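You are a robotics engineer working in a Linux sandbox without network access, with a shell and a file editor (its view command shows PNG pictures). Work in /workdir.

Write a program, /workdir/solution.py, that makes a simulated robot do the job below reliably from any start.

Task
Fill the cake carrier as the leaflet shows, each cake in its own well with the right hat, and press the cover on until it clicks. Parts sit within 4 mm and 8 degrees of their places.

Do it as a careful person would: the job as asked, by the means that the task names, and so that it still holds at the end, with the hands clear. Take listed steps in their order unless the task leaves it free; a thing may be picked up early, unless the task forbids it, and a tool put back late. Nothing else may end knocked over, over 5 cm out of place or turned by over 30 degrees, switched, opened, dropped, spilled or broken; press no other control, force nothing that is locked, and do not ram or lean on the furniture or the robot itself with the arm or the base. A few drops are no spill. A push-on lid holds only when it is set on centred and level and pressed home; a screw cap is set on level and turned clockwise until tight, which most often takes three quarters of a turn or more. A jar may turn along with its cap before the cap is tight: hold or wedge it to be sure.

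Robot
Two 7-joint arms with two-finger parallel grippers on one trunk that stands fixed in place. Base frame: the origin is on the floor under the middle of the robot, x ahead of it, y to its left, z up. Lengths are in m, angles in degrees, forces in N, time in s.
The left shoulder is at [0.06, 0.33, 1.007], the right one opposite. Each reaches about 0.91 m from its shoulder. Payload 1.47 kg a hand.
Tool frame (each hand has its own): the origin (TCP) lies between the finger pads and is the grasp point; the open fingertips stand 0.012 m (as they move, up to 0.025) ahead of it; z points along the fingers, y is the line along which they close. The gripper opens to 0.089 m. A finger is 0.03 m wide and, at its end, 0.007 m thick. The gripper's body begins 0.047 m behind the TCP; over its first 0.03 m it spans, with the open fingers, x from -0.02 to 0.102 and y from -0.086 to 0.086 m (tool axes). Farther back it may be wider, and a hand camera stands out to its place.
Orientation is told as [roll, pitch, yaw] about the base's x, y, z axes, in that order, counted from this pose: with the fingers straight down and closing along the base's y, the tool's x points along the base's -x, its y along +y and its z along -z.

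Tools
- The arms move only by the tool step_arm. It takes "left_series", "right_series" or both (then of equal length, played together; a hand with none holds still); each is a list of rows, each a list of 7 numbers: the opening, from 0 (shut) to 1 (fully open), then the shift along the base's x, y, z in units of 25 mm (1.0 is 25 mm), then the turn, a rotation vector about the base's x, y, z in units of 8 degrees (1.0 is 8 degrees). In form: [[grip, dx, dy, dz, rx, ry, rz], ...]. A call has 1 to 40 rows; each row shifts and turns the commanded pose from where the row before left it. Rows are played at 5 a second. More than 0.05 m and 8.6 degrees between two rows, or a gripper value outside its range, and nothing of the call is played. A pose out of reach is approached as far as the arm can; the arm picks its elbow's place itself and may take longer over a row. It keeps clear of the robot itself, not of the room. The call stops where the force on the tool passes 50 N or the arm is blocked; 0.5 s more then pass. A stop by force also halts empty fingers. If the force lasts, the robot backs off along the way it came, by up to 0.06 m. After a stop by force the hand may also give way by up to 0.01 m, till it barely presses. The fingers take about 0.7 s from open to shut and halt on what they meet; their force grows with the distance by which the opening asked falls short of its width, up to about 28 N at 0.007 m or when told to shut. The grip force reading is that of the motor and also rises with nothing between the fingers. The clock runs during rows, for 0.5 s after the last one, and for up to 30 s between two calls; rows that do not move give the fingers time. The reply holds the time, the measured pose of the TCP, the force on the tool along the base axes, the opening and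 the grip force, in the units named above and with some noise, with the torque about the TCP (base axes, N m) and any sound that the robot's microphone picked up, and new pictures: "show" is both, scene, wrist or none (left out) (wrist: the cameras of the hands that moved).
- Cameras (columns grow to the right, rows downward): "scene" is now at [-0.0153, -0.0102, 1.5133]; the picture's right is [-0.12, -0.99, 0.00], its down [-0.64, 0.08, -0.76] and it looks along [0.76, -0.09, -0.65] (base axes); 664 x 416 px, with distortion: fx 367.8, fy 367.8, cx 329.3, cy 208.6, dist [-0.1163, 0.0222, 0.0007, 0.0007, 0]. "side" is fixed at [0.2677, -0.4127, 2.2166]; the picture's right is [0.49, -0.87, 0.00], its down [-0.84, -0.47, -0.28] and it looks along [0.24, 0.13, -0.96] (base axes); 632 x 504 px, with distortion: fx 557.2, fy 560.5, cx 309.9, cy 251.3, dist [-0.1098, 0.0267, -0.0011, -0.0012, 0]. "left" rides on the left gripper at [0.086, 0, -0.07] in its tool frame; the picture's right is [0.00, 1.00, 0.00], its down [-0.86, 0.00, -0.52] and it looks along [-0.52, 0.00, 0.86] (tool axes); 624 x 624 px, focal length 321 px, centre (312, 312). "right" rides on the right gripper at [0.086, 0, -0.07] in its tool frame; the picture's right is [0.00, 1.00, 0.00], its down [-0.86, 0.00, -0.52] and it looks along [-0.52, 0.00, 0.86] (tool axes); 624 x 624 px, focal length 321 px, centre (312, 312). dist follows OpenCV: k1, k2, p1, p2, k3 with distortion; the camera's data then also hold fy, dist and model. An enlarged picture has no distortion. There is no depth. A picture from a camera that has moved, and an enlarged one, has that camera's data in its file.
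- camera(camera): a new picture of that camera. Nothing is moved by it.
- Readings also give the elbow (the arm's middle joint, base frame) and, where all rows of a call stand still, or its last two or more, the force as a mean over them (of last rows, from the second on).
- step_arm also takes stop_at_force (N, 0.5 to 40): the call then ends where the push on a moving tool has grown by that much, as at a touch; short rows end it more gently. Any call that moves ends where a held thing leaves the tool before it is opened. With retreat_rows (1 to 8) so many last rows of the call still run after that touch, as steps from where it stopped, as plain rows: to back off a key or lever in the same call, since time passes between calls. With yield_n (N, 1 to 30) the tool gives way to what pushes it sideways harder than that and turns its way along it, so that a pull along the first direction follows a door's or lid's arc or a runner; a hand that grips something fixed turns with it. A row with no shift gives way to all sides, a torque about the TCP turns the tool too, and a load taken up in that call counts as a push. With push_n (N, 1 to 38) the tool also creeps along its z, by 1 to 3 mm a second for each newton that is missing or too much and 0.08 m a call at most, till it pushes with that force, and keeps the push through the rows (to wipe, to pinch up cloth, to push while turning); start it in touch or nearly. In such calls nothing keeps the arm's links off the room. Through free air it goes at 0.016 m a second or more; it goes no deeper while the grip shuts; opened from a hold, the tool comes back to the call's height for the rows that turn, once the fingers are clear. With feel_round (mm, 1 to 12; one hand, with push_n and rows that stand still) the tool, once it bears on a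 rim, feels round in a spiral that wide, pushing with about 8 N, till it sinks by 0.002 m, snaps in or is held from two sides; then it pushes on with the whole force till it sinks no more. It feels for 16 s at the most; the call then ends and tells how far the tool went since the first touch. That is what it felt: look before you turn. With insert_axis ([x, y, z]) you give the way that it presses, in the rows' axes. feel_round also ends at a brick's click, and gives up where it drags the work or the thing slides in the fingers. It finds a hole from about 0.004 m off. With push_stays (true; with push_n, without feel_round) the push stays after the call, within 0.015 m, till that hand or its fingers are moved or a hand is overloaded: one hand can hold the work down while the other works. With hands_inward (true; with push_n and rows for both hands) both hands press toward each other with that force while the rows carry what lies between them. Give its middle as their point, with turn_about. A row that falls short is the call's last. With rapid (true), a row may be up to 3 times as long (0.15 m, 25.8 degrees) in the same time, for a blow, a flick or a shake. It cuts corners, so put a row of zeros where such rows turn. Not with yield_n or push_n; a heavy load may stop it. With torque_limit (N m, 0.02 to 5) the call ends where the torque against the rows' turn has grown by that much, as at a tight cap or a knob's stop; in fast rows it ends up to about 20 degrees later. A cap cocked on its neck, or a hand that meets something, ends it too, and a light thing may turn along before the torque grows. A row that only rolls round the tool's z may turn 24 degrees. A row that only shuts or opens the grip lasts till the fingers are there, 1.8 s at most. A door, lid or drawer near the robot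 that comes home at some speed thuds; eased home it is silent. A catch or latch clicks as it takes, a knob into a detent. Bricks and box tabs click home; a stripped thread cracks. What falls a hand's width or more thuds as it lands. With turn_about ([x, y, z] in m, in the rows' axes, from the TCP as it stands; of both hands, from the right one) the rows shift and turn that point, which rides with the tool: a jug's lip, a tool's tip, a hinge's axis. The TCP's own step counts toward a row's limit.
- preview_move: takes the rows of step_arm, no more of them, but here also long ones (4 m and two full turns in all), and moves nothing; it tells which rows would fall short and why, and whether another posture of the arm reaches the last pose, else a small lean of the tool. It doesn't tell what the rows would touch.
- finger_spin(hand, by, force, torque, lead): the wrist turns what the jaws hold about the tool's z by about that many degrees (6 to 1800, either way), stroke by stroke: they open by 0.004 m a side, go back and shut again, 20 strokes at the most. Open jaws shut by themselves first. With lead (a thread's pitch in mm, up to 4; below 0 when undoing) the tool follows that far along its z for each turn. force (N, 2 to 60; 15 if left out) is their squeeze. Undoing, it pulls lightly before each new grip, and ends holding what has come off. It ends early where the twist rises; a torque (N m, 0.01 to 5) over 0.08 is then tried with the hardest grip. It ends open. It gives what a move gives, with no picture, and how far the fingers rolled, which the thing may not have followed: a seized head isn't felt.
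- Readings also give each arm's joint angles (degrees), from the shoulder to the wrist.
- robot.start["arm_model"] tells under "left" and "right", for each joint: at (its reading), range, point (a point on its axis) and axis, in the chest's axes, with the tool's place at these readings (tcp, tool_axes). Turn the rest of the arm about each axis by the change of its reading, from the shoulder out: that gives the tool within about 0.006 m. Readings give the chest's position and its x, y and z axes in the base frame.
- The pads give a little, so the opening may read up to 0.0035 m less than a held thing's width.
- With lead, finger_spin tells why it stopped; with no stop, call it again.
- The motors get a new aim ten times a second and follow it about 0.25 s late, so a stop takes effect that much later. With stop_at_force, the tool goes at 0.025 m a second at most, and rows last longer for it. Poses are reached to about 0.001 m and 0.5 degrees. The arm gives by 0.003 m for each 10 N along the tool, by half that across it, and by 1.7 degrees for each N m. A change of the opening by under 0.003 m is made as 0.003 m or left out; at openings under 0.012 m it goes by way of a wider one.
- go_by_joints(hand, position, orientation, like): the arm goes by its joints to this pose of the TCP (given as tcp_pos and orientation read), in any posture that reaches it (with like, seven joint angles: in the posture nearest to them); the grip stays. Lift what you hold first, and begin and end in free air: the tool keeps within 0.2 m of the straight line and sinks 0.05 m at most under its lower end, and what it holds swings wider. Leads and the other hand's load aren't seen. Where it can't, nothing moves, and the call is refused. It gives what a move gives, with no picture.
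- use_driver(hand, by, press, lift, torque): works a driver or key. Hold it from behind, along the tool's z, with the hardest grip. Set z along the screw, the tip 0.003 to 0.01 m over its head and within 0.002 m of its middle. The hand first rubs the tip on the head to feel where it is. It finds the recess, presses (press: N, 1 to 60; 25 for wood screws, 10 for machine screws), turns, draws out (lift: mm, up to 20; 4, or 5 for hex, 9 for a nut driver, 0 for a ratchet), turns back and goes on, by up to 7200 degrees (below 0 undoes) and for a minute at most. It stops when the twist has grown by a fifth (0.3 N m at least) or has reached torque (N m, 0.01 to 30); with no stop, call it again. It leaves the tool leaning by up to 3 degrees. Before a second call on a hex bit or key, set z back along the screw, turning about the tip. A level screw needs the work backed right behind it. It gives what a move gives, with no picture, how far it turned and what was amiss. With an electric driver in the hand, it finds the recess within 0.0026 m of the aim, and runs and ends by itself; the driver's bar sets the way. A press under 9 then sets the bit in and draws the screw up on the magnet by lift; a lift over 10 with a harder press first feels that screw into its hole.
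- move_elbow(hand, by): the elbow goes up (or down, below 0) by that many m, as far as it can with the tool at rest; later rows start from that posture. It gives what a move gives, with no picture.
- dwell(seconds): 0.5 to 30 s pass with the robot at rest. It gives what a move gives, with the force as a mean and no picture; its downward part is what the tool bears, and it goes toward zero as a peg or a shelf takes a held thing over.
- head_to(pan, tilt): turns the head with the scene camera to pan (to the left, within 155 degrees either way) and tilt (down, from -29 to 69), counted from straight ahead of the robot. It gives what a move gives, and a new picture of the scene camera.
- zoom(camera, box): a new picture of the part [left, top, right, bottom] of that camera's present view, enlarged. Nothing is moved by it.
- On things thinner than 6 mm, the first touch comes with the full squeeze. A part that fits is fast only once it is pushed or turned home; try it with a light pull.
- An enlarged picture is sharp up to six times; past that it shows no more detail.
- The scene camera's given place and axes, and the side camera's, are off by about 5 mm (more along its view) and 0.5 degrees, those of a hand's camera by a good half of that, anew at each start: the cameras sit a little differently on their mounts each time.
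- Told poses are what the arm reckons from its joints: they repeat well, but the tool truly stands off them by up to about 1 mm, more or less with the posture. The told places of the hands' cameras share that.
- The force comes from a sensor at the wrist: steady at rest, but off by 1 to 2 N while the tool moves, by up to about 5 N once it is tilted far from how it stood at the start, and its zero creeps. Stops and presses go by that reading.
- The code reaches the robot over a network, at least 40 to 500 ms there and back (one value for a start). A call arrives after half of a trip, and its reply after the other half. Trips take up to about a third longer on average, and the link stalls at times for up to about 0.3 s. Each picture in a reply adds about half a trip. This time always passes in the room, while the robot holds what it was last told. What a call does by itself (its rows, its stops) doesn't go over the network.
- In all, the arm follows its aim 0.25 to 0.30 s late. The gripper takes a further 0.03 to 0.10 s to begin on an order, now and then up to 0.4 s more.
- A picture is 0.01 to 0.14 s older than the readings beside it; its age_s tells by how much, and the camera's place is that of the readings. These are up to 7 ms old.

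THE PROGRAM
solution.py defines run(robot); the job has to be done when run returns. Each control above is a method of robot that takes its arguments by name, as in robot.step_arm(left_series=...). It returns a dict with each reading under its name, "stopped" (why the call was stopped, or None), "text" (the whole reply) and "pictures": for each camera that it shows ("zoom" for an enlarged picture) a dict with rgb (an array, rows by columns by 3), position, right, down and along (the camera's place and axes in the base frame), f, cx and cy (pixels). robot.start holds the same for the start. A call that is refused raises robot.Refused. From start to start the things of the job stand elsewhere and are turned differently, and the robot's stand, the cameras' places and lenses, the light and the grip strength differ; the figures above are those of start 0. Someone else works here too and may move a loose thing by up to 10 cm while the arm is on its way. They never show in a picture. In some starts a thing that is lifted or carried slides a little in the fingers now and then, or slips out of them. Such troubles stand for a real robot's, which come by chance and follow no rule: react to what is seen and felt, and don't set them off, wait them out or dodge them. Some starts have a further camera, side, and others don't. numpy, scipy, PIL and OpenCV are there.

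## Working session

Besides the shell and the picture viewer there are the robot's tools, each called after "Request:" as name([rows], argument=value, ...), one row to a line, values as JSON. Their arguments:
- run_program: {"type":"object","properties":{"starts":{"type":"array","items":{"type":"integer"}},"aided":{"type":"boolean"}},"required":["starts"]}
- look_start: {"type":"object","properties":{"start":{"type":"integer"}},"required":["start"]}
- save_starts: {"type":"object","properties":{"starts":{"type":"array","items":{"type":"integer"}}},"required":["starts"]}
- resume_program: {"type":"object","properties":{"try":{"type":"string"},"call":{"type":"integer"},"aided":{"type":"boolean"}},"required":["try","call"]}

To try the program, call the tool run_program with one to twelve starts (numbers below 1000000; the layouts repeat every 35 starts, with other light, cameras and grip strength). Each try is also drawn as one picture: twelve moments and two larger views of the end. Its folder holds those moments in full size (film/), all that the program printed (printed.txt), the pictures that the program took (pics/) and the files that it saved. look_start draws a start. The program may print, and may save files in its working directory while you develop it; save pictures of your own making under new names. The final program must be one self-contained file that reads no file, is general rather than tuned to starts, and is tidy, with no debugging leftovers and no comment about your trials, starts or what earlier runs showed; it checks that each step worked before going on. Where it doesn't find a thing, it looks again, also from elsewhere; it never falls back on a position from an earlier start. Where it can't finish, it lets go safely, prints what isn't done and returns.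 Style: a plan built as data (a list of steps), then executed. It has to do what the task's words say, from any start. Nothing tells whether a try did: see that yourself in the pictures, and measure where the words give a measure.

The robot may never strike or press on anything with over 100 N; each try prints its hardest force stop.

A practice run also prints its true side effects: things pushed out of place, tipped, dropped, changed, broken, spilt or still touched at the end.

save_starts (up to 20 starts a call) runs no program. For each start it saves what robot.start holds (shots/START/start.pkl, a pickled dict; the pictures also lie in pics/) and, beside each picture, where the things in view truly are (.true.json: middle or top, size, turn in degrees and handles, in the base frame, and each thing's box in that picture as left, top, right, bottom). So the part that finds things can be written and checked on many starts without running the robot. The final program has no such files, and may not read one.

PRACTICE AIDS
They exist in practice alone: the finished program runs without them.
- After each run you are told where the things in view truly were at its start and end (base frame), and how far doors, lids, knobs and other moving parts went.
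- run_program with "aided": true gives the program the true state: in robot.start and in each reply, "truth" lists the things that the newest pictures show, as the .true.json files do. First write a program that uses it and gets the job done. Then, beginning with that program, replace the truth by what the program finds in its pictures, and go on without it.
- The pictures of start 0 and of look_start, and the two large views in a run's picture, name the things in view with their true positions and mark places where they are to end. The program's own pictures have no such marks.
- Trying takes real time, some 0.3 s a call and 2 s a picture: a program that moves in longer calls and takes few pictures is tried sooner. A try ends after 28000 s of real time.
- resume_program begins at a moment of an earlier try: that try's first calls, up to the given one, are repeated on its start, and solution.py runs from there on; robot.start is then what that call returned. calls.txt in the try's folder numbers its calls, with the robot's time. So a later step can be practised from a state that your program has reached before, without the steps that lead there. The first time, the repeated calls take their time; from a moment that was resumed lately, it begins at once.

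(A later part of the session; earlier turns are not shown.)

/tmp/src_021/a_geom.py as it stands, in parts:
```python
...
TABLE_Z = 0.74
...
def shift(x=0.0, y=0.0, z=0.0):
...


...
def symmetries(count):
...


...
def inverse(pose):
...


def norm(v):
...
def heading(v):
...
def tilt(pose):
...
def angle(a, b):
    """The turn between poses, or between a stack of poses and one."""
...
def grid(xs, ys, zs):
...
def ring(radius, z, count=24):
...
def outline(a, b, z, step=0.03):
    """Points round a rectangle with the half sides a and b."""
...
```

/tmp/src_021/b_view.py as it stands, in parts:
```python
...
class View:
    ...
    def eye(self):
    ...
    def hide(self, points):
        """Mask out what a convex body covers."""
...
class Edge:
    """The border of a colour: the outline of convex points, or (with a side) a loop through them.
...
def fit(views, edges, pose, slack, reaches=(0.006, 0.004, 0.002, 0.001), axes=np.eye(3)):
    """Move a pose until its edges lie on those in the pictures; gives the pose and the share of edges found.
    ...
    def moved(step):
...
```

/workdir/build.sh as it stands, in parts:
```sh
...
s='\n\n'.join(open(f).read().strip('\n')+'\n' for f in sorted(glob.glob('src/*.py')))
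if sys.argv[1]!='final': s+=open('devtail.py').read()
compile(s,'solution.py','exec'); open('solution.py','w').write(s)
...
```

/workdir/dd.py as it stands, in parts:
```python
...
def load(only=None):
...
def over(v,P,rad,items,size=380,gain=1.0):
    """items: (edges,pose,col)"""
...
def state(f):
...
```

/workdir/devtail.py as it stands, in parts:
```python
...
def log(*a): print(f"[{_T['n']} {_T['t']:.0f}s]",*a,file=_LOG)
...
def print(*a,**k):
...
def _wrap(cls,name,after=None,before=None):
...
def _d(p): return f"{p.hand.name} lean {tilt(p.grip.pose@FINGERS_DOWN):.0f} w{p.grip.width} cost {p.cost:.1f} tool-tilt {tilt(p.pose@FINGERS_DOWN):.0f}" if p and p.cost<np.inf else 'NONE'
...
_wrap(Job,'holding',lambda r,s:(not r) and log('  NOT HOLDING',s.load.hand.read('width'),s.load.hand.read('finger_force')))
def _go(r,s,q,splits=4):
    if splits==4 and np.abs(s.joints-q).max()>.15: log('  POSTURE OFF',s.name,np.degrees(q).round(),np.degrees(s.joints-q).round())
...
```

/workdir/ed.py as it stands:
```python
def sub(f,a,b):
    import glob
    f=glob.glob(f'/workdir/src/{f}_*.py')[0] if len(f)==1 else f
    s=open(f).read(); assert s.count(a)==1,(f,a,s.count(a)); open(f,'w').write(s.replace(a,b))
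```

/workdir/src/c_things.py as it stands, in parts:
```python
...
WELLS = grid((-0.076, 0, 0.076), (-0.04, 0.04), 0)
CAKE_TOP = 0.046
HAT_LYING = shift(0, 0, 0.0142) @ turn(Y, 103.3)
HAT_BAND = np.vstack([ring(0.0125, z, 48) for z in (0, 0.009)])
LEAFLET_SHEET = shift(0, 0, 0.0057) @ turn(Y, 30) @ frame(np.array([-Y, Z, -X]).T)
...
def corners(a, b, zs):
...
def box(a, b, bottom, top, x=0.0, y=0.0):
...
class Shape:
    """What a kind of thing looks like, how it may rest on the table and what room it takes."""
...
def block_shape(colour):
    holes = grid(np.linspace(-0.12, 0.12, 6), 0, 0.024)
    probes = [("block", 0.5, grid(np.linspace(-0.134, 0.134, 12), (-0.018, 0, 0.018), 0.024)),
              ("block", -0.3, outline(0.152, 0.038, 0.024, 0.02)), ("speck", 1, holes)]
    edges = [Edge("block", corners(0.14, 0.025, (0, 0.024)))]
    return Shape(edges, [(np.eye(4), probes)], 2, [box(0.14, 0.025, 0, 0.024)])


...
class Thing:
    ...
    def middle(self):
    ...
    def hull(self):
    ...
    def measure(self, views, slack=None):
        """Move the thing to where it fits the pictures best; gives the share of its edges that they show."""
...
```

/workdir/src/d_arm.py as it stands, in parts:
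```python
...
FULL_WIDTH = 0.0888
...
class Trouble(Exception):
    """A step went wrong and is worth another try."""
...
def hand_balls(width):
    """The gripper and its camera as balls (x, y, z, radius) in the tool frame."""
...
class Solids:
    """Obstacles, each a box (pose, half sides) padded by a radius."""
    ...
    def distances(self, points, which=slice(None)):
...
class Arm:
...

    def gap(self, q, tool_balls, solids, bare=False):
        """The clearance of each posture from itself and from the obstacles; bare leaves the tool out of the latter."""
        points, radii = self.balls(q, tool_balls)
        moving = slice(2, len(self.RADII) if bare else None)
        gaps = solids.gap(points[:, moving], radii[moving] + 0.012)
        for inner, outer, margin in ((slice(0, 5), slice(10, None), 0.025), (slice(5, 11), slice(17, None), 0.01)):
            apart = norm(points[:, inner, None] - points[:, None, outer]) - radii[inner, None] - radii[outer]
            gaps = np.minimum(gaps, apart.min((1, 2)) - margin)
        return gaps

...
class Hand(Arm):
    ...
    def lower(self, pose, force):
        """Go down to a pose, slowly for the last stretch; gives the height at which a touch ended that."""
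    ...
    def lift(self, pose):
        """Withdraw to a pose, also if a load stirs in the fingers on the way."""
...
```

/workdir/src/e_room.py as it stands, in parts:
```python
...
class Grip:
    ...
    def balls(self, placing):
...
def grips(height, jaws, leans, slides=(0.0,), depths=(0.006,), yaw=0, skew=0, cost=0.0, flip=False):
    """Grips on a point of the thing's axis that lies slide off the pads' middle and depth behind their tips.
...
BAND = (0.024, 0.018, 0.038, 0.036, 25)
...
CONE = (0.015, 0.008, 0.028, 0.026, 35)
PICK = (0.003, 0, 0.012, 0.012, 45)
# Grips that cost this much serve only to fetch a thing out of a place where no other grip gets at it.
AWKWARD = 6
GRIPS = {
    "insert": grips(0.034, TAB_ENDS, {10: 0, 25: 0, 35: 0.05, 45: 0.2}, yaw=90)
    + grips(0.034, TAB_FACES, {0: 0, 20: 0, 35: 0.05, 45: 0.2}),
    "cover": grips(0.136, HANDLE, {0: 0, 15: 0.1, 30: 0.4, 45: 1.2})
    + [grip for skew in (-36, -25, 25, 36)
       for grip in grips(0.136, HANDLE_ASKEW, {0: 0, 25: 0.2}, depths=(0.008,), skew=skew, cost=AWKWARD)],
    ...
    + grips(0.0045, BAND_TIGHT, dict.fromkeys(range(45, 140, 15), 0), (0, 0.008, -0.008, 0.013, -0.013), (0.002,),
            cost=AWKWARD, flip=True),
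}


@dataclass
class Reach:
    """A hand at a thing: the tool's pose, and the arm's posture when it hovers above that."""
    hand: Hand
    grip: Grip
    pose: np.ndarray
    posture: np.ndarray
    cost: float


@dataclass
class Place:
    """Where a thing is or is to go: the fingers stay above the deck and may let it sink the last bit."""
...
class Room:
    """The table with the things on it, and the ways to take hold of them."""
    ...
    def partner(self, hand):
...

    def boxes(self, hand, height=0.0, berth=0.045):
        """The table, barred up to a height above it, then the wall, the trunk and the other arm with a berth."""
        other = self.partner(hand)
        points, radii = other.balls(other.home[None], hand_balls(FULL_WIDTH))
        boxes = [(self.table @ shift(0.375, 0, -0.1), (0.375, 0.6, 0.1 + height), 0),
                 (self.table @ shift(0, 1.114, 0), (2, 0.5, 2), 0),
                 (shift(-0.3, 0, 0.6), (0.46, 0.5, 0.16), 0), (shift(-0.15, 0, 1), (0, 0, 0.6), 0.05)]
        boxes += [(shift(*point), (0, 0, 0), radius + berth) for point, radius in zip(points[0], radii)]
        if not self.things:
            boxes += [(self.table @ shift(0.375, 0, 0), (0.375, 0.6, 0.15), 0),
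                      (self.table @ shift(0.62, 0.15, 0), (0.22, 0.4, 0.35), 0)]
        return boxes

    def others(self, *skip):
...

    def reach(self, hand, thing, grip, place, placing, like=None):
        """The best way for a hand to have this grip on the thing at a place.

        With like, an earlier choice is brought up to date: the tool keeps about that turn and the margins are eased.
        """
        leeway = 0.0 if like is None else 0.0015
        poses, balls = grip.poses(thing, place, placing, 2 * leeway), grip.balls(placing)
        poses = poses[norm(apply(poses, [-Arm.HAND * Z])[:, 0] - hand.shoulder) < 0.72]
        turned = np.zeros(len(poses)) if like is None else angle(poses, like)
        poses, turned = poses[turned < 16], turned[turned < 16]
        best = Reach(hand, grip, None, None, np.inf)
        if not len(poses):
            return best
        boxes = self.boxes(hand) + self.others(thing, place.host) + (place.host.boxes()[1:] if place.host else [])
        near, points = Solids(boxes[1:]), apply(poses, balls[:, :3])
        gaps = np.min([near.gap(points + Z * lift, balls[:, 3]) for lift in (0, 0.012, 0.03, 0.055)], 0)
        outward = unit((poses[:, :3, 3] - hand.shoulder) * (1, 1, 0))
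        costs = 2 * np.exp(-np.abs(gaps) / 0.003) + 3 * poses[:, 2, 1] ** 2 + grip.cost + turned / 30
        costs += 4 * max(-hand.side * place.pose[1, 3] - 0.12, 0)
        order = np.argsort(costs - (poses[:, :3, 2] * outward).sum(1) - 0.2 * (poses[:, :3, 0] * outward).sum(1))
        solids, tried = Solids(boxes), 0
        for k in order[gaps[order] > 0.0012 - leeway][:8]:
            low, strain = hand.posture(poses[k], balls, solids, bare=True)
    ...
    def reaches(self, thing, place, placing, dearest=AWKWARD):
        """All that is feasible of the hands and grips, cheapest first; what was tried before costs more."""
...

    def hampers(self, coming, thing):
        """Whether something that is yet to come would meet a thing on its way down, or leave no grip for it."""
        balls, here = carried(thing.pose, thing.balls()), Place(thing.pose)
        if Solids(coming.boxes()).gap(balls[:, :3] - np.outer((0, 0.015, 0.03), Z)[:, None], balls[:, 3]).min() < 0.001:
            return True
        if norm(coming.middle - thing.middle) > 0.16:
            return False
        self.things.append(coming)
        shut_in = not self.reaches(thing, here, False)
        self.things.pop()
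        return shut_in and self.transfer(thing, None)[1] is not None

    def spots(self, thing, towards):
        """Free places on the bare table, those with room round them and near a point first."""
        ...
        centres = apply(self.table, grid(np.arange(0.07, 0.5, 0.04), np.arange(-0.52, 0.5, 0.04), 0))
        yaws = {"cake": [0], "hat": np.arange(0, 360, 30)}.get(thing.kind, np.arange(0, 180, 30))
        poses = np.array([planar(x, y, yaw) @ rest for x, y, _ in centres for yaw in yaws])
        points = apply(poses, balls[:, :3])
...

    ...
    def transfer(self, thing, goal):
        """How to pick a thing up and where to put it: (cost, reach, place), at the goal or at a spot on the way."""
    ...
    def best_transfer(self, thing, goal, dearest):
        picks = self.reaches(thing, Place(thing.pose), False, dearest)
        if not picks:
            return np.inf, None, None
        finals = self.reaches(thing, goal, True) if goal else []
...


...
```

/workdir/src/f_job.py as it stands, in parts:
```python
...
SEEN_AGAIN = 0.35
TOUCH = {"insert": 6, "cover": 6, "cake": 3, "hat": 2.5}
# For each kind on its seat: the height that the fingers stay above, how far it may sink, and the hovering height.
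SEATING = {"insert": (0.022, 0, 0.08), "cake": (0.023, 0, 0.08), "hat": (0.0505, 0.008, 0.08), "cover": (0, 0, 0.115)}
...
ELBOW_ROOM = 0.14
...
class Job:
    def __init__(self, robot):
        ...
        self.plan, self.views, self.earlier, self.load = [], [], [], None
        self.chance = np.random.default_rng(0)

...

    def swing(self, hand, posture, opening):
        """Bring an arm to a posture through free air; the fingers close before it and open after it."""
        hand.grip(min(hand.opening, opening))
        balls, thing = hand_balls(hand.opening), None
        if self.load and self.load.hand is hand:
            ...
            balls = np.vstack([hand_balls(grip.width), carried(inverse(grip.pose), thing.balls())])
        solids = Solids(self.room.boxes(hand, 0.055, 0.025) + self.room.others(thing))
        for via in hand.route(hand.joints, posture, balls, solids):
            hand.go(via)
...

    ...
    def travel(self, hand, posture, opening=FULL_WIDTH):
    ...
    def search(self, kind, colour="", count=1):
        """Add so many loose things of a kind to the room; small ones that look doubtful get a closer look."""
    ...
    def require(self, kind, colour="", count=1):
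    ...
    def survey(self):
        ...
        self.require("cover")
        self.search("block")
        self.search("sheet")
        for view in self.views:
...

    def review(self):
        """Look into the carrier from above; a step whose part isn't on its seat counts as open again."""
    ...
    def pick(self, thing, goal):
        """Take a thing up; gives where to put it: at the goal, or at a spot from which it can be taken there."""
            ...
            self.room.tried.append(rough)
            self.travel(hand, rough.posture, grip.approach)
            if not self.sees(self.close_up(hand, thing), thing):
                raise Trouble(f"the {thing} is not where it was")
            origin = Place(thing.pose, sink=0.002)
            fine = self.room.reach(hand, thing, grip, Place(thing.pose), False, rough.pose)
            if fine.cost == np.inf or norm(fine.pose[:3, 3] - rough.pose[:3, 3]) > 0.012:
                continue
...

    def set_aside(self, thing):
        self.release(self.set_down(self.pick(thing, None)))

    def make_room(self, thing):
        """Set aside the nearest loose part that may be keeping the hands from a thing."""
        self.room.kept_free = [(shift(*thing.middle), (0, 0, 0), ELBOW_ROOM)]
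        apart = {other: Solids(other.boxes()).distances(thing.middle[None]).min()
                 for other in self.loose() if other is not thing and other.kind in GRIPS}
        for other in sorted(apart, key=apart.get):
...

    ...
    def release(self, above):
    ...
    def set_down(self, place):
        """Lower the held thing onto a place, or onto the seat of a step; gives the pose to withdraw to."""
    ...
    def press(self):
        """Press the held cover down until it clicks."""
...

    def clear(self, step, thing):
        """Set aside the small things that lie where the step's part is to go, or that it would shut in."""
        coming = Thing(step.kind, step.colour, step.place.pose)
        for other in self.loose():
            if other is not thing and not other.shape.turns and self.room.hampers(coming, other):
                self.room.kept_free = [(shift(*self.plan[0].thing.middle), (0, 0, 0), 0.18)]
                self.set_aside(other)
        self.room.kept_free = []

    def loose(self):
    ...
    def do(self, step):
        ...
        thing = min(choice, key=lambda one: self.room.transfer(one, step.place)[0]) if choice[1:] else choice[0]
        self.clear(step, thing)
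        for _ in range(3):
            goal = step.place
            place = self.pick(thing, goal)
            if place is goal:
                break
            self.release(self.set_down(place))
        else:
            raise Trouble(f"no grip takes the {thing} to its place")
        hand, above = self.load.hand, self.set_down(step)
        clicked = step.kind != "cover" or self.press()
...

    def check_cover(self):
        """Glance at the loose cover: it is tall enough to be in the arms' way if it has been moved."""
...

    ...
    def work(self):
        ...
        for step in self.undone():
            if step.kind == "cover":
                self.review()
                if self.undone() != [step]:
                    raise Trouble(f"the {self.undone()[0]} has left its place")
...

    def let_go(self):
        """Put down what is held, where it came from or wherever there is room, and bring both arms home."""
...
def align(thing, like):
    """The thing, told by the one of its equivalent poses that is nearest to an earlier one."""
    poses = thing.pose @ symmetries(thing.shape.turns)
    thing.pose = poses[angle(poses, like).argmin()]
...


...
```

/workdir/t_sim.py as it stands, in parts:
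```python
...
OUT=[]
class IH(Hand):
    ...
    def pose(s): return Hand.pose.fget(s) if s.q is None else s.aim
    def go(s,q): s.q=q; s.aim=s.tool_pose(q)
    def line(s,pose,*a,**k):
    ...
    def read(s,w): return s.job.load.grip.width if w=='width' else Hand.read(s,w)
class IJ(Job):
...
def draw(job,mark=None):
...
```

```bash
cd /workdir && grep -h "found block" runs/02[014]*/log.txt | cut -c1-120 | awk 'NR%2==1' | head -30; for d in runs/024*; do echo -n "$(basename $d): $(grep -c SURVEY $d/log.txt) $(grep -c 'found block' $d/log.txt); "; done; cat t_sim.py
```

```text
[10 22s]   found block q0.88 at [ 0.596 -0.377  0.752] tilt 0
[64 110s]   found block q0.69 at [ 0.474 -0.388  0.752] tilt 0
[172 334s]   found block q0.75 at [ 0.438 -0.463  0.752] tilt 0
[9 18s]   found block q0.65 at [ 0.507 -0.369  0.752] tilt 0
[162 292s]   found block q0.79 at [ 0.507 -0.369  0.752] tilt 0 err [-0.1 -2.3 -0. ] ttilt 0 dyaw 0.1
[86 161s]   found block q0.50 at [ 0.558 -0.324  0.752] tilt 0
[109 228s]   found block q0.72 at [ 0.482 -0.445  0.752] tilt 0
[9 16s]   found block q0.56 at [ 0.536 -0.344  0.752] tilt 0
[9 21s]   found block q0.80 at [ 0.58  -0.323  0.752] tilt 0
[497 932s]   found block q0.73 at [ 0.579 -0.323  0.752] tilt 0
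[551 1038s]   found block q0.88 at [ 0.58  -0.323  0.752] tilt 0
[60 116s]   found block q0.71 at [ 0.438 -0.463  0.752] tilt 0
[415 796s]   found block q0.76 at [ 0.438 -0.462  0.752] tilt 0
[393 819s]   found block q0.69 at [ 0.562 -0.385  0.752] tilt 0
[573 1196s]   found block q0.69 at [ 0.562 -0.386  0.752] tilt 0
[10 20s]   found block q0.80 at [ 0.491 -0.451  0.752] tilt 0 err [0.1 0.1 0. ] ttilt 0 dyaw 0.4
[85 160s]   found block q0.76 at [ 0.49  -0.453  0.752] tilt 0 err [-0.5 -1.9 -0. ] ttilt 0 dyaw 0.4
[157 295s]   found block q0.65 at [ 0.491 -0.451  0.752] tilt 0
[119 259s]   found block q0.66 at [ 0.604 -0.275  0.752] tilt 0
[148 287s]   found block q0.73 at [ 0.482 -0.446  0.752] tilt 0
[372 753s]   found block q0.77 at [ 0.482 -0.446  0.752] tilt 0
[9 24s]   found block q0.85 at [ 0.585 -0.354  0.752] tilt 0
[11 20s]   found block q0.88 at [ 0.617 -0.313  0.752] tilt 0
[102 172s]   found block q0.72 at [ 0.616 -0.314  0.752] tilt 0 err [ 0.4 -4.5 -0. ] ttilt 0 dyaw -0.3
[10 19s]   found block q0.79 at [ 0.44  -0.456  0.752] tilt 0
[10 18s]   found block q0.44 at [ 0.632 -0.34   0.752] tilt 0
[9 19s]   found block q0.56 at [ 0.456 -0.394  0.752] tilt 0
[10 17s]   found block q0.62 at [ 0.599 -0.471  0.752] tilt 0
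[436 704s]   found block q0.51 at [ 0.577 -0.499  0.752] tilt 0
[187 370s]   found block q0.55 at [ 0.35  -0.259  0.752] tilt 0
024_start11: 1 1; 024_start12: 4 4; 024_start13: 2 2; 024_start14: 1 1; 024_start15: 1 1; 024_start16: 2 2; 024_start17: 4 3; 024_start18: 2 2; 024_start19: 3 3; 024_start5: 2 2; 024_start6: 5 5; 024_start8: 4 4; """offline plan simulation with ideal hands: t_sim.py part nparts seed0 nseeds   (seed 0 = real layouts)"""
from dd import *
TB=pickle.load(open('tables.pkl','rb'))
if not os.path.exists('F.pkl'): pickle.dump({**pickle.load(open('/tmp/F0.pkl','rb')),**pickle.load(open('/tmp/F1.pkl','rb'))},open('F.pkl','wb'))
F=pickle.load(open('F.pkl','rb'))
OUT=[]
class IH(Hand):
    q=None
    @property
    def joints(s): return Hand.joints.fget(s) if s.q is None else s.q
    @property
    def pose(s): return Hand.pose.fget(s) if s.q is None else s.aim
    def go(s,q): s.q=q; s.aim=s.tool_pose(q)
    def line(s,pose,*a,**k):
        if np.abs(pose-s.aim).max()>1e-6:
            Q=s.solve(pose)
            if len(Q): s.q=Q[norm(Q-s.q).argmin()]
        s.aim=pose; return True
    def zoom(s,*a): return 1
    def read(s,w): return s.job.load.grip.width if w=='width' else Hand.read(s,w)
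class IJ(Job):
    def sees(s,*a): return True
    def holding(s): return True
    def measure_hold(s): s.load.thing.pose=s.load.hand.pose@inverse(s.load.grip.pose); return True
    def press(s): return True
    def survey(s): pass
    def pick(s,th,goal,*a):
        r=Job.pick(s,th,goal,*a); p=s.room.tried[-1]
        OUT.append(f"{p.hand.name[0]}{tilt(p.grip.pose@FINGERS_DOWN):.0f}"+{.015:'C',.003:'P'}.get(p.grip.width,'')+'!'*int(p.grip.cost>=AWKWARD)+('' if r is goal else '>')); return r
def free(th,things,table,m=.001):
    b=carried(th.pose,th.balls()); L=apply(inverse(table),b[:,:3])
    return (np.abs(L-(.375,0,0))<(.36,.585,1)).all() and Solids([x for t in things if t is not th for x in t.boxes()]).gap(b[None,:,:3],b[:,3])[0]>m
def build(s,seed):
    r=FakeRobot(pickle.load(open(f'shots/{s}/start.pkl','rb'))); job=IJ(r); room=job.room; room.table=TB[s]; yaw=heading(TB[s][:,0])
    for h in job.hands.values(): h.__class__=IH; h.job=job
    for h,y,lean in zip(job.hands.values(),(.38,-.42),(0,12)):
        S=Solids(room.boxes(h)); h.home=min((h.posture(camera_pose(np.maximum(apply(TB[s],[[.15,y,.47]])[0],(.42,-9,0)),yaw+d,lean),hand_balls(FULL_WIDTH),S) for d in(0,12,-12)),key=lambda x:x[1])[0]; h.go(h.home)
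    room.things=T=[Thing(*x) for x in F[s]]
    for k,cs in(('cake',FLAVOURS),('hat',HAT_COLOURS)):
        for c in cs:
            R=np.random.default_rng(s)
            for _ in range(2-sum(t.colour==c for t in T)):
                t=Thing(k,c)
                while t.pose is None or not free(t,T,room.table,.01): t.pose=planar(R.uniform(.45,.7),R.uniform(-.5,.3),R.uniform(0,360))@(HAT_LYING if k=='hat' else np.eye(4))
                T.append(t)
    if s==8: T.append(Thing('cover','',planar(.852,-.465,7)))
    for t in T:
        if t.shape.turns: t.pose=planar(*t.pose[:2,3],heading(t.pose[:,0]))
        if t.kind=='hat':
            t.pose=squared(t.pose); a=apply(t.pose,HAT_BAND)[:,2].min()-TABLE_Z
            if abs(a)<.008: t.pose=shift(z=-a)@t.pose
    if seed:
        R=np.random.default_rng(seed*100+s); hats=[t for t in T if t.kind=='hat']; T[:]=[t for t in T if t.kind!='hat']
        for t in [t for t in T if t.kind in('cover','base')]+[T[R.integers(len(T))]]:
            if t.kind in('leaflet','block'): continue
            p=t.pose
            for _ in range(30):
                t.pose=shift(*R.uniform(-.06,.06,2))@planar(*p[:2,3],R.uniform(0,360),p[2,3])
                if free(t,T,room.table,.015): break
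            else: t.pose=p
        block=next(t for t in T if t.kind=='block')
        for t in hats:
            while 1:
                c=apply(room.table,[[R.uniform(.02,.42),R.uniform(-.58,-.05),0]])[0]
                t.pose=planar(*c[:2],R.uniform(0,360))@HAT_LYING
                if free(t,T,room.table): break
            T.append(t)
    base=next(t for t in T if t.kind=='base')
    job.plan=make_plan(base,[('lemon','blue'),('chocolate','pink'),('red velvet','green'),('red velvet','green'),('chocolate','pink'),('lemon','blue')],*(h.shoulder for h in job.hands.values()))
    return job
if __name__=='__main__':
  part,n,s0,ns=map(int,sys.argv[1:5])
  for seed in range(s0,s0+ns):
    for s in SURVEYS[part::n]:
        job=build(s,seed); OUT.clear(); t0=time.time()
        if not job: continue
        try: job.work(); job.let_go(); res='ok'
        except Trouble as e: res='FAIL '+str(e)+str([b[0][:3,3] for b in job.room.kept_free])
        print(seed,s,res,' '.join(OUT),f'{time.time()-t0:.0f}s',flush=True)
def draw(job,mark=None):
    im=np.full((600,750,3),255,np.uint8); U=lambda P:np.int32(np.c_[(.65-P[:,1])*500,(1.3-P[:,0])*500])
    cv2.polylines(im,[U(apply(job.room.table,[[0,-.6,0],[0,.6,0],[.75,.6,0],[.75,-.6,0]]))],True,(0,0,0))
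    for t in job.room.things: cv2.polylines(im,[cv2.convexHull(U(t.hull()))],True,(0,0,255) if t is mark else (90,90,0))
    return im
```

```bash
cd /workdir && grep -rh "commanded pose now" runs/0{0,1}*/printed.txt | head -3 | cut -c1-500; grep -h "snap" -A3 runs/024_start13/log.txt | cut -c1-300
```

```text
STOPPED stopped in row 9 (left hand): the force on the tool changed by as much as was asked; the commanded pose now lies on the row's line, as far along as the tool got
["stopped in row 9 (left hand): the force on the tool changed by as much as was asked; the commanded pose now lies on the row's line, as far along as the tool got"]
STOPPED stopped in row 6 (left hand): the force on the tool changed by as much as was asked; the commanded pose now lies on the row's line, as far along as the tool got
[518 964s]   ! step_arm stopped in row 12 (right hand): the force on the tool changed by as much as was asked; the commanded pose now  ['heard: snap'] [[0.9, -0.2, 0.1], [-3.4, 0.7, 1.0]]
[518 964s]   release w 0.016
[522 970s]   sees True cover q0.50 at [ 0.613 -0.167  0.815] tilt 0 err [ 0.5  1.4 -0.1] ttilt 0 dyaw -0.4
[522 970s] LET GO
```

```bash
cd /workdir && cp -r src /tmp/src_024 && cat > a.py <<'E'
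from ed import sub
# --- arm as an obstacle
sub('d','''    def gap(self, q, tool_balls, solids, bare=False):''','''    def boxes(self, q, opening, berth, drop=0.0):
        """The arm as an obstacle with a berth round it, while it goes down by drop."""
        points, radii = self.balls(q[None], hand_balls(opening))
        return [(shift(*point - Z * drop / 2), Z * drop / 2, radius + berth) for point, radius in zip(points[0], radii)]

    def gap(self, q, tool_balls, solids, bare=False):''')
sub('e','''    def boxes(self, hand, height=0.0, berth=0.045):
        """The table, barred up to a height above it, then the wall, the trunk and the other arm with a berth."""
        other = self.partner(hand)
        points, radii = other.balls(other.home[None], hand_balls(FULL_WIDTH))
''','''    def boxes(self, hand, height=0.0, partner=None):
        """The table, barred up to a height above it, then the wall, the trunk and the other arm (at home or as given)."""
        other = self.partner(hand)
''')
sub('e','''        boxes += [(shift(*point), (0, 0, 0), radius + berth) for point, radius in zip(points[0], radii)]
''','''        boxes += partner or other.boxes(other.home, FULL_WIDTH, 0.045)
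''')
sub('e','def reach(self, hand, thing, grip, place, placing, like=None):','def reach(self, hand, thing, grip, place, placing, like=None, partner=None):')
sub('e','''        boxes = self.boxes(hand) + self.others(thing, place.host) + (place.host.boxes()[1:] if place.host else [])
''','''        boxes = self.boxes(hand, partner=partner) + self.others(thing, place.host)
        boxes += place.host.boxes()[1:] if place.host else []
''')
sub('e','''    posture: np.ndarray
    cost: float
''','''    posture: np.ndarray
    cost: float
    helper: "Reach" = None
''')
sub('e','''    def hampers(self, coming, thing):''','''    def holder(self, thing):
        """The block, if the thing is a hat that sticks in it."""
        for block in self.things:
            if (thing.kind, block.kind) == ("hat", "block") and tilt(thing.pose) < 25:
                if (np.abs((inverse(block.pose) @ thing.pose)[:3, 3]) < (0.14, 0.025, 0.045)).all():
                    return block
        return None

    def helper(self, thing, pull):
        """The best way for the other hand to hold the block down while a hat is pulled out of it."""
        block, hand = self.holder(thing), self.partner(pull.hand)
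        puller = pull.hand.boxes(pull.posture, pull.grip.approach, BERTH, Place.rise)
        hole, options = (inverse(block.pose) @ thing.pose)[0, 3], []
        for offset, grip in itertools.product((-0.1, -0.075, -0.055, 0.055, 0.075, 0.1), PRESSES):
            beyond = 0.14 - np.sign(offset) * (hole + offset)
            if beyond > 0.8 * abs(offset):
                place = Place(block.pose @ shift(hole + offset, 0, BLOCK_TOP), TABLE_Z + BLOCK_TOP, 0.003, block)
                options.append(self.reach(hand, Thing("hat"), grip, place, False, partner=puller))
                options[-1].cost += abs(offset) / beyond
        return min(options, key=lambda one: one.cost)

    def picks(self, thing, dearest=AWKWARD):
        """The ways to pick a thing up, cheapest first; a hat that sticks takes a grip on its band and a helper."""
        picks = self.reaches(thing, Place(thing.pose), False, dearest)
        if not self.holder(thing):
            return picks
        pulls = [replace(one, helper=self.helper(thing, one)) for one in picks[:12] if one.grip.width == BAND[0]]
        for one in pulls:
            one.cost += one.helper.cost / 2
        return sorted((one for one in pulls if one.cost < np.inf), key=lambda one: one.cost)

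    def move(self, thing, pose):
        """Take note that a thing has come to another pose, with what sticks in it."""
        for rider in [one for one in self.things if self.holder(one) is thing]:
            rider.pose = pose @ inverse(thing.pose) @ rider.pose
        thing.pose = pose

    def workplace(self, block, hat):
        """A spot to which the block can be taken so that both hands get at a hat in it."""
        home, between = block.pose, np.mean([hand.shoulder for hand in self.hands], 0) + 0.42 * X
        spots, options = self.spots(block, between), []
        for spot in (spot for spot in spots if norm(spot.pose[:2, 3] - between[:2]) < 0.33):
            self.move(block, spot.pose)
            pulls = self.picks(hat)
            self.move(block, home)
            if pulls:
                options.append((pulls[0].cost + self.transfer(block, spot)[0] / 2, spot))
            if sum(cost < np.inf for cost, _ in options) == 5:
                break
        return min(options, key=lambda option: option[0], default=(np.inf, None))[1]

    def hampers(self, coming, thing):''')
sub('e','''        picks = self.reaches(thing, Place(thing.pose), False, dearest)
        if not picks:
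            return np.inf, None, None''','''        picks = self.picks(thing, dearest)
        if not picks:
            return np.inf, None, None''')
sub('e','''        yaws = {"cake": [0], "hat": np.arange(0, 360, 30)}.get(thing.kind, np.arange(0, 180, 30))
''','''        yaws = [0] if thing.kind == "cake" else np.arange(0, 360 / max(thing.shape.turns, 1), 30)
''')
sub('e','''PICK = (0.003, 0, 0.012, 0.012, 45)
''','''PICK = (0.003, 0, 0.012, 0.012, 45)
BLOCK = (0.05, 0, 0.075, 0.07, 5)
SHUT = (0, 0, 0, 0, 5)
''')
sub('e','''            cost=AWKWARD, flip=True),
}
''','''            cost=AWKWARD, flip=True),
    "block": [replace(grip, pose=shift(x) @ grip.pose) for x in (0, -0.04, 0.04, -0.07, 0.07) for yaw in (0, 180)
              for grip in grips(0.014, BLOCK, {0: 0, 30: 0.1, 50: 0.3}, yaw=yaw, cost=15 * abs(x))],
}
PRESSES = grips(0, SHUT, {15: 0, 35: 0, 55: 0.2}, (-0.015,), (0,))
# What a hand keeps clear of the other one when both are at work.
BERTH = 0.022
''')
sub('c','''CAKE_TOP = 0.046
''','''CAKE_TOP = 0.046
BLOCK_TOP = 0.024
''')
sub('c','''    holes = grid(np.linspace(-0.12, 0.12, 6), 0, 0.024)
    probes = [("block", 0.5, grid(np.linspace(-0.134, 0.134, 12), (-0.018, 0, 0.018), 0.024)),
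              ("block", -0.3, outline(0.152, 0.038, 0.024, 0.02)), ("speck", 1, holes)]
    edges = [Edge("block", corners(0.14, 0.025, (0, 0.024)))]
    return Shape(edges, [(np.eye(4), probes)], 2, [box(0.14, 0.025, 0, 0.024)])''','''    holes = grid(np.linspace(-0.12, 0.12, 6), 0, BLOCK_TOP)
    probes = [("block", 0.5, grid(np.linspace(-0.134, 0.134, 12), (-0.018, 0, 0.018), BLOCK_TOP)),
              ("block", -0.3, outline(0.152, 0.038, BLOCK_TOP, 0.02)), ("speck", 1, holes)]
    edges = [Edge("block", corners(0.14, 0.025, (0, BLOCK_TOP)))]
    return Shape(edges, [(np.eye(4), probes)], 1, [box(0.14, 0.025, 0, BLOCK_TOP)])''')
# --- job
sub('f','TOUCH = {"insert": 6, "cover": 6, "cake": 3, "hat": 2.5}','TOUCH = {"insert": 6, "cover": 6, "block": 6, "cake": 3, "hat": 2.5}\nHOLD_DOWN = 22')
sub('f','''        hand.grip(min(hand.opening, opening))
''','''        if hand.pose[2, 3] < TABLE_Z + 0.07:
            hand.lift(shift(z=Place.rise) @ hand.aim)
        hand.grip(min(hand.opening, opening))
''')
sub('f','''        solids = Solids(self.room.boxes(hand, 0.055, 0.025) + self.room.others(thing))
''','''        solids = Solids(self.room.boxes(hand, 0.055, self.partner_boxes(hand)) + self.room.others(thing))
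''')
sub('f','''    def swing(self, hand, posture, opening):''','''    def partner_boxes(self, hand):
        other = self.room.partner(hand)
        return other.boxes(other.joints, other.opening, BERTH)

    def swing(self, hand, posture, opening):''')
sub('f','''            self.travel(hand, rough.posture, grip.approach)
            if not''','''            self.travel(hand, rough.posture, grip.approach)
            if rough.helper:
                self.hold_down(self.room.holder(thing), rough.helper)
            if not''')
sub('f','''            fine = self.room.reach(hand, thing, grip, Place(thing.pose), False, rough.pose)
''','''            fine = self.room.reach(hand, thing, grip, Place(thing.pose), False, rough.pose, self.partner_boxes(hand))
''')
sub('f','''    def set_aside(self, thing):
        self.release(self.set_down(self.pick(thing, None)))

    def make_room(self, thing):
        """Set aside the nearest loose part that may be keeping the hands from a thing."""
''','''    def hold_down(self, block, press):
        """Bear on the block with shut fingers; the hand stays there until it is next moved."""
        hand = press.hand
        self.block_home = self.block_home or Place(block.pose, sink=0.002)
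        self.swing(hand, press.posture, 0)
        hand.line(shift(z=Place.rise) @ press.pose, rest=2)
        idle = hand.read("contact_force")[2]
        if abs(hand.lower(shift(z=-0.01) @ press.pose, 4) - 0.01) > 0.005:
            raise Trouble(f"the {block} is not where it was")
        for _ in range(12):
            if hand.read("contact_force")[2] - idle < HOLD_DOWN:
                hand.line(shift(z=-0.0015) @ hand.aim, rest=2)

    def carry(self, thing, goal):
        """Take a thing up with a grip that can set it down at the goal, by way of other spots if need be."""
        for _ in range(3):
            place = self.pick(thing, goal)
            if place is goal:
                return
            self.release(self.set_down(place))
        raise Trouble(f"no grip takes the {thing} to its place")

    def bring(self, thing, goal):
        self.carry(thing, goal)
        self.release(self.set_down(goal))

    def set_aside(self, thing):
        self.release(self.set_down(self.pick(thing, None)))

    def make_room(self, thing):
        """Bring the block that a hat sticks in to both hands, or else set aside the nearest part that is in the way."""
        block = self.room.holder(thing)
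        spot = block and self.room.workplace(block, thing)
        if spot:
            self.block_home = self.block_home or Place(block.pose, sink=0.002)
            return self.bring(block, spot)
''')
sub('f','''if other is not thing and other.kind in GRIPS}''','''if other is not thing and other.kind in SEATING}''')
sub('f','''        for _ in range(3):
            goal = step.place
            place = self.pick(thing, goal)
            if place is goal:
                break
            self.release(self.set_down(place))
        else:
            raise Trouble(f"no grip takes the {thing} to its place")
''','''        self.carry(thing, step.place)
''')
sub('f','''        self.chance = np''','''        self.block_home = None
        self.chance = np''')
E
python a.py; grep -n "thing.pose = " src/f_job.py
```

```text
117:        thing.pose = thing.pose if seen else before
224:            step.thing.pose = step.place.pose
236:        thing.pose = seat
241:            thing.pose = planar(*thing.pose[:2, 3], heading(thing.pose[:, 0]), seat[2, 3])
346:        thing.pose = load.hand.pose @ inverse(load.grip.pose)
393:                thing.pose = place.pose
492:    thing.pose = poses[angle(poses, like).argmin()]
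```

```bash
cd /workdir && cat > a.py <<'E'
from ed import sub
sub('f','''                thing.pose = place.pose
                return above''','''                thing.pose = load.origin.pose
                self.room.move(thing, place.pose)
                return above''')
sub('f','''        self.search("block")
''','''        for block in [self.require("block")] if self.block_home else self.search("block"):
            align(block, next((one for one in self.earlier if one.kind == "block"), block).pose)
''')
sub('f','''    """The thing, told by the one of its equivalent poses that is nearest to an earlier one."""
    poses = thing.pose @ symmetries(thing.shape.turns)''','''    """The thing, which looks the same from both ends, told by the pose that is nearer to an earlier one."""
    poses = thing.pose @ symmetries(2)''')
sub('f','''    def clear(self, step, thing):
        """Set aside the small things that lie where the step's part is to go, or that it would shut in."""
        coming = Thing(step.kind, step.colour, step.place.pose)
        for other in self.loose():
            if other is not thing and not other.shape.turns and self.room.hampers(coming, other):
                self.room.kept_free = [(shift(*self.plan[0].thing.middle), (0, 0, 0), 0.18)]
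''','''    def clear(self, thing, place):
        """Set aside the parts that lie where a thing is to go, or that it would shut in."""
        coming = Thing(thing.kind, thing.colour, place.pose)
        for other in self.loose():
            if other is not thing and other.kind in SEATING and self.room.hampers(coming, other):
                self.room.kept_free = [(shift(*self.plan[0].thing.middle), (0, 0, 0), 0.18)] + coming.boxes()
''')
sub('f','''        self.clear(step, thing)
        self.carry(thing, step.place)''','''        self.carry(thing, step.place)''')
sub('f','''by way of other spots if need be."""
''','''by way of other spots if need be."""
        self.clear(thing, goal)
''')
sub('f','''    def check_cover(self):''','''    def put_block_back(self):
        for block in (thing for thing in self.room.things if thing.kind == "block" and self.block_home):
            off = inverse(self.block_home.pose) @ block.pose
            if norm(off[:3, 3]) > 0.02 or angle(off, np.eye(4)) > 10:
                self.bring(block, self.block_home)

    def check_cover(self):''')
sub('f','''            if step.kind == "cover":
                self.review()''','''            if step.kind == "cover":
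                self.put_block_back()
                self.review()''')
sub('devtail.py','''def _go(r,s,q,splits=4):''','''_wrap(Job,'hold_down',lambda r,s,b,p:log('  HOLD DOWN',_d(p),p.pose[:3,3],p.hand.read('contact_force'),((p.hand.aim-p.hand.pose)[:3,3]*1000).round(1)))
_wrap(Room,'workplace',lambda r,s,*a:log('  WORKPLACE',r and (r.pose[:3,3],heading(r.pose[:,0]))))
def _go(r,s,q,splits=4):''')
sub('t_sim.py','''    def press(s): return True
''','''    def press(s): return True
    def hold_down(s,b,p):
        s.block_home=s.block_home or Place(b.pose,sink=.002); s.swing(p.hand,p.posture,0); p.hand.line(p.pose); OUT.append(f'[hold {p.hand.name} {p.cost:.1f}]')
''')
E
python a.py; cat > b.py <<'E'
from t_sim import *
import dd
def ideal(f):
    j=state(f); j.__class__=IJ
    for h in j.hands.values():
        q=h.q; h.__class__=IH; h.job=j; h.go(q)
    return j
if __name__=='__main__':
  for f in sys.argv[1:]:
    job=ideal(f); t0=time.time(); OUT.clear()
    w=Room.workplace
    def wp(s,*a):
        t=time.time(); r=w(s,*a); print('workplace',r and (r.pose[:3,3],heading(r.pose[:,0])),time.time()-t); return r
    Room.workplace=wp
    try: job.work(); job.let_go(); res='ok'
    except Trouble as e: res='FAIL '+str(e)
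    Room.workplace=w
    print(f,res,' '.join(OUT),f'{time.time()-t0:.0f}s')
E
ls runs/024_start6/st runs/024_start17/st | tr '\n' ' '; (python b.py $(ls runs/024_start6/st/*insert.pkl | head -1) & python b.py $(ls runs/024_start17/st/*insert.pkl | head -1); wait)
```

```text
runs/024_start17/st: 0031_insert.pkl 0056_cake.pkl 0085_cake.pkl 0111_cake.pkl 0137_cake.pkl 0160_cake.pkl 0184_cake.pkl 0207_hat.pkl 0254_hat.pkl 0282_hat.pkl 0309_hat.pkl 0335_hat.pkl 0379_hat.pkl 0411_hat.pkl 0442_hat.pkl  runs/024_start6/st: 0039_insert.pkl 0083_cake.pkl 0111_cake.pkl 0137_cake.pkl 0163_cake.pkl 0186_cake.pkl 0237_cake.pkl 0261_cake.pkl 0284_hat.pkl 0331_hat.pkl 0361_hat.pkl 0406_hat.pkl runs/024_start6/st/0039_insert.pkl FAIL there is no way to take the blue hat r60!> l25 r10 r10 r10 l10 l10 l10 r105> l66 r66 [hold right 1.2] l72> r66 r92> 26s
workplace (array([0.7825, 0.1266, 0.74  ]), np.float64(-120.00000000000001)) 9.456946849822998
workplace None 4.39732551574707
runs/024_start17/st/0031_insert.pkl FAIL there is no way to take the pink hat l45 r25 r10 r10 l35 l25 l10 r105> l66 r66 r66 r30 [hold left 1.5] r72 r66 34s
```

```bash
cd /workdir && cat > a.py <<'E'
from b import *
j=ideal('runs/024_start6/st/0361_hat.pkl'); k=ideal('runs/024_start17/st/0379_hat.pkl')
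cv2.imwrite('/tmp/m.png',np.hstack([draw(j)[100:520],draw(k)[100:520]]))
R=j.room; cover=next(t for t in R.things if t.kind=='cover'); hat=[t for t in j.loose() if t.colour=='blue']
print([(h.middle,heading(h.pose[:,2])) for h in hat])
h=hat[0]; R.kept_free=[(shift(*h.middle),(0,0,0),ELBOW_ROOM)]
print(len(R.picks(cover)),len(R.spots(cover,cover.middle)), Solids(cover.boxes()).distances(h.middle[None]).min())
R=k.room; block=next(t for t in R.things if t.kind=='block'); H=[t for t in R.things if R.holder(t)]
between=np.array([.48,0,1]); S=R.spots(block,between); print(len(S))
home=block.pose
for s in S[:400]:
    if norm(s.pose[:2,3]-between[:2])<.33:
        R.move(block,s.pose); print(s.pose[:2,3].round(2),round(heading(s.pose[:,0])),[(len(R.reaches(h,Place(h.pose),False)),[round(float(p.cost),1) for p in R.picks(h)[:1]]) for h in H]); R.move(block,home)
E
python a.py | head -60
```

```text
[(array([ 0.7962, -0.3854,  0.7531]), np.float64(153.10133856170324)), (array([ 0.5092, -0.3791,  0.7696]), np.float64(-142.00773670803156))]
4 18 0.050373271107673645
232
[ 0.52 -0.18] 90 [(4, [])]
[ 0.52 -0.18] -90 [(4, [])]
[ 0.52 -0.22] -90 [(4, [])]
[ 0.52 -0.22] 90 [(4, [])]
[ 0.52 -0.26] -90 [(4, [])]
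[ 0.52 -0.26] 90 [(4, [])]
[ 0.56 -0.18] 90 [(4, [])]
[ 0.56 -0.18] -90 [(4, [])]
[ 0.53 -0.14] -90 [(4, [])]
[ 0.53 -0.14] 90 [(4, [])]
[ 0.52 -0.3 ] 90 [(4, [])]
[ 0.52 -0.3 ] -90 [(4, [])]
[ 0.56 -0.22] -90 [(4, [])]
[ 0.56 -0.22] 90 [(4, [])]
[ 0.56 -0.26] -90 [(4, [])]
[ 0.56 -0.26] 90 [(4, [])]
[ 0.57 -0.14] 90 [(4, [])]
[ 0.57 -0.14] -90 [(4, [])]
[ 0.56 -0.3 ] -90 [(4, [])]
[ 0.56 -0.3 ] 90 [(2, [])]
[0.78 0.13] -90 [(2, [])]
[0.78 0.13] 90 [(4, [])]
[0.74 0.13] -90 [(3, [])]
[0.74 0.13] 90 [(4, [])]
[0.75 0.17] 90 [(4, [])]
[0.75 0.17] -90 [(2, [])]
[0.78 0.13] 60 [(4, [])]
[0.78 0.13] -120 [(2, [])]
```

View /tmp/m.png

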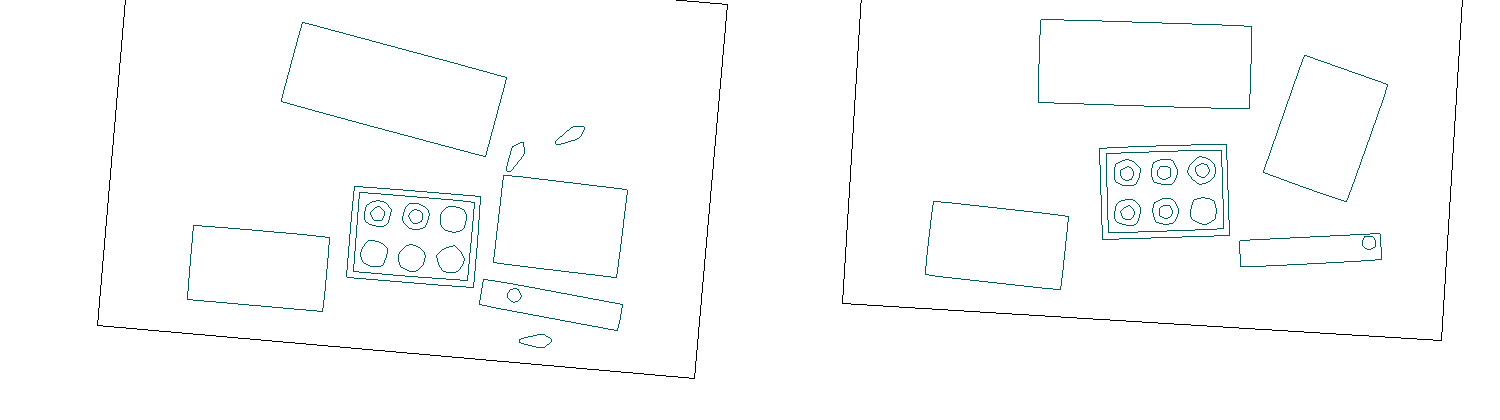

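```bash
cd /workdir && cat > a.py <<'E'
from ed import sub
sub('c','''    holes = grid(np.linspace(-0.12, 0.12, 6), 0, BLOCK_TOP)
    probes''','''    probes''')
sub('c','''("speck", 1, holes)]
    edges = [Edge("block", corners(0.14, 0.025, (0, BLOCK_TOP)))]
''','''("speck", 1, BLOCK_HOLES)]
    edges = [Edge("block", corners(0.14, 0.025, (0, BLOCK_TOP)))]
    edges += [Edge("wood", ring(0.0022, 0, 12) + hole, None, 1) for hole in BLOCK_HOLES]
''')
sub('c','''BLOCK_TOP = 0.024
''','''BLOCK_TOP = 0.024
BLOCK_HOLES = grid(np.linspace(-0.12, 0.12, 6), 0, BLOCK_TOP)
''')
E
python a.py; ls runs/024_start17/v | grep closer | grep pkl | tr '\n' ' '; cat > a.py <<'E'
from b import *
ims=[]
for f,st in [('runs/024_start6/v/0396_closer_blue_hat.pkl','runs/024_start6/st/0406_hat.pkl')]+[(f,'runs/024_start17/st/0031_insert.pkl') for f in sorted(glob.glob('runs/024_start17/v/00[0-3]*closer*hat.pkl'))]+[(f,'runs/024_start6/st/0039_insert.pkl') for f in sorted(glob.glob('runs/024_start6/v/00[0-3]*closer*hat.pkl'))]:
    v,h,_=lv(f)
    if tilt(h.pose)>20: continue
    b=next(t for t in state(st).room.things if t.kind=='block'); p0=b.pose
    v.hide(h.hull()); q=b.measure([v])
    print(f,q,[((inverse(p)@h.pose)[:3,3]*1000).round(1) for p in(p0,b.pose)], [fit([v],[e],b.pose,(1e-6,)*6,(.001,))[1] for e in b.shape.edges])
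    ims.append(over(v,h.middle,.085,[(b.shape.edges,b.pose,(255,0,255))],500))
cv2.imwrite('/tmp/m.png',np.hstack(ims)[:,:,::-1])
j=ideal('runs/024_start6/st/0361_hat.pkl')
R=j.room; cover=next(t for t in R.things if t.kind=='cover'); h=[t for t in j.loose() if t.colour=='blue'][0]
R.kept_free=[(shift(*h.middle),(0,0,0),ELBOW_ROOM)]
P=R.picks(cover)
for s in R.spots(cover,cover.middle): print(s.pose[:2,3],round(heading(s.pose[:,0])),[R.reach(p.hand,cover,p.grip,s,True).cost for p in P])
E
python a.py
```

```text
0019_closer_pink_hat.pkl 0022_closer_pink_hat.pkl 0025_closer_green_hat.pkl 0028_closer_blue_hat.pkl 0031_closer_blue_hat.pkl 0411_closer_pink_hat.pkl 0442_closer_pink_hat.pkl runs/024_start6/v/0396_closer_blue_hat.pkl 0.8452380952380952 [array([74.8, -4.7, 25.3]), array([74.1, -4.2, 25.3])] [np.float64(0.7592592592592593), 0.0, 0.0, 0.0, np.float64(1.0), 0.0, np.float64(1.0)]
runs/024_start17/v/0022_closer_pink_hat.pkl 0.8831168831168831 [array([-118.1,   -9.8,   22.1]), array([-118. ,   -9.2,   22.1])] [np.float64(0.7777777777777778), 0.0, np.float64(1.0), np.float64(1.0), 0.0, 0.0, 0.0]
runs/024_start17/v/0031_closer_blue_hat.pkl 0.976 [array([24.2, -0.9, 23.3]), array([24.4, -0.2, 23.3])] [np.float64(0.9076923076923077), 0.0, np.float64(1.0), np.float64(1.0), 0.0, np.float64(1.0), np.float64(1.0)]
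runs/024_start6/v/0039_closer_blue_hat.pkl 0.7816091954022989 [array([74.1, -4.5, 24.4]), array([74.1, -4. , 24.4])] [np.float64(0.6727272727272727), 0.0, 0.0, 0.0, np.float64(1.0), 0.0, np.float64(1.0)]
[0.8194 0.2225] 0 [inf, inf, inf, inf]
[0.8592 0.219 ] 30 [inf, inf, inf, inf]
[0.8592 0.219 ] 0 [inf, inf, inf, inf]
[0.8229 0.2623] 0 [inf, inf, inf, inf]
[0.8194 0.2225] 60 [inf, inf, inf, inf]
[0.8627 0.2588] 0 [inf, inf, inf, inf]
[0.8991 0.2155] 0 [inf, inf, inf, inf]
[0.9026 0.2554] 0 [inf, inf, inf, inf]
[0.8159 0.1826] 60 [inf, inf, inf, inf]
[0.7795 0.226 ] 90 [inf, inf, inf, inf]
[0.776  0.1861] 90 [inf, inf, inf, inf]
[0.7726 0.1463] 90 [inf, inf, inf, inf]
[0.8194 0.2225] 120 [inf, inf, inf, inf]
[0.8159 0.1826] 30 [inf, inf, inf, inf]
[0.8124 0.1428] 60 [inf, inf, inf, inf]
[0.8194 0.2225] 30 [inf, inf, inf, inf]
[0.8991 0.2155] 30 [inf, inf, inf, inf]
[0.8194 0.2225] 90 [inf, inf, inf, inf]
```

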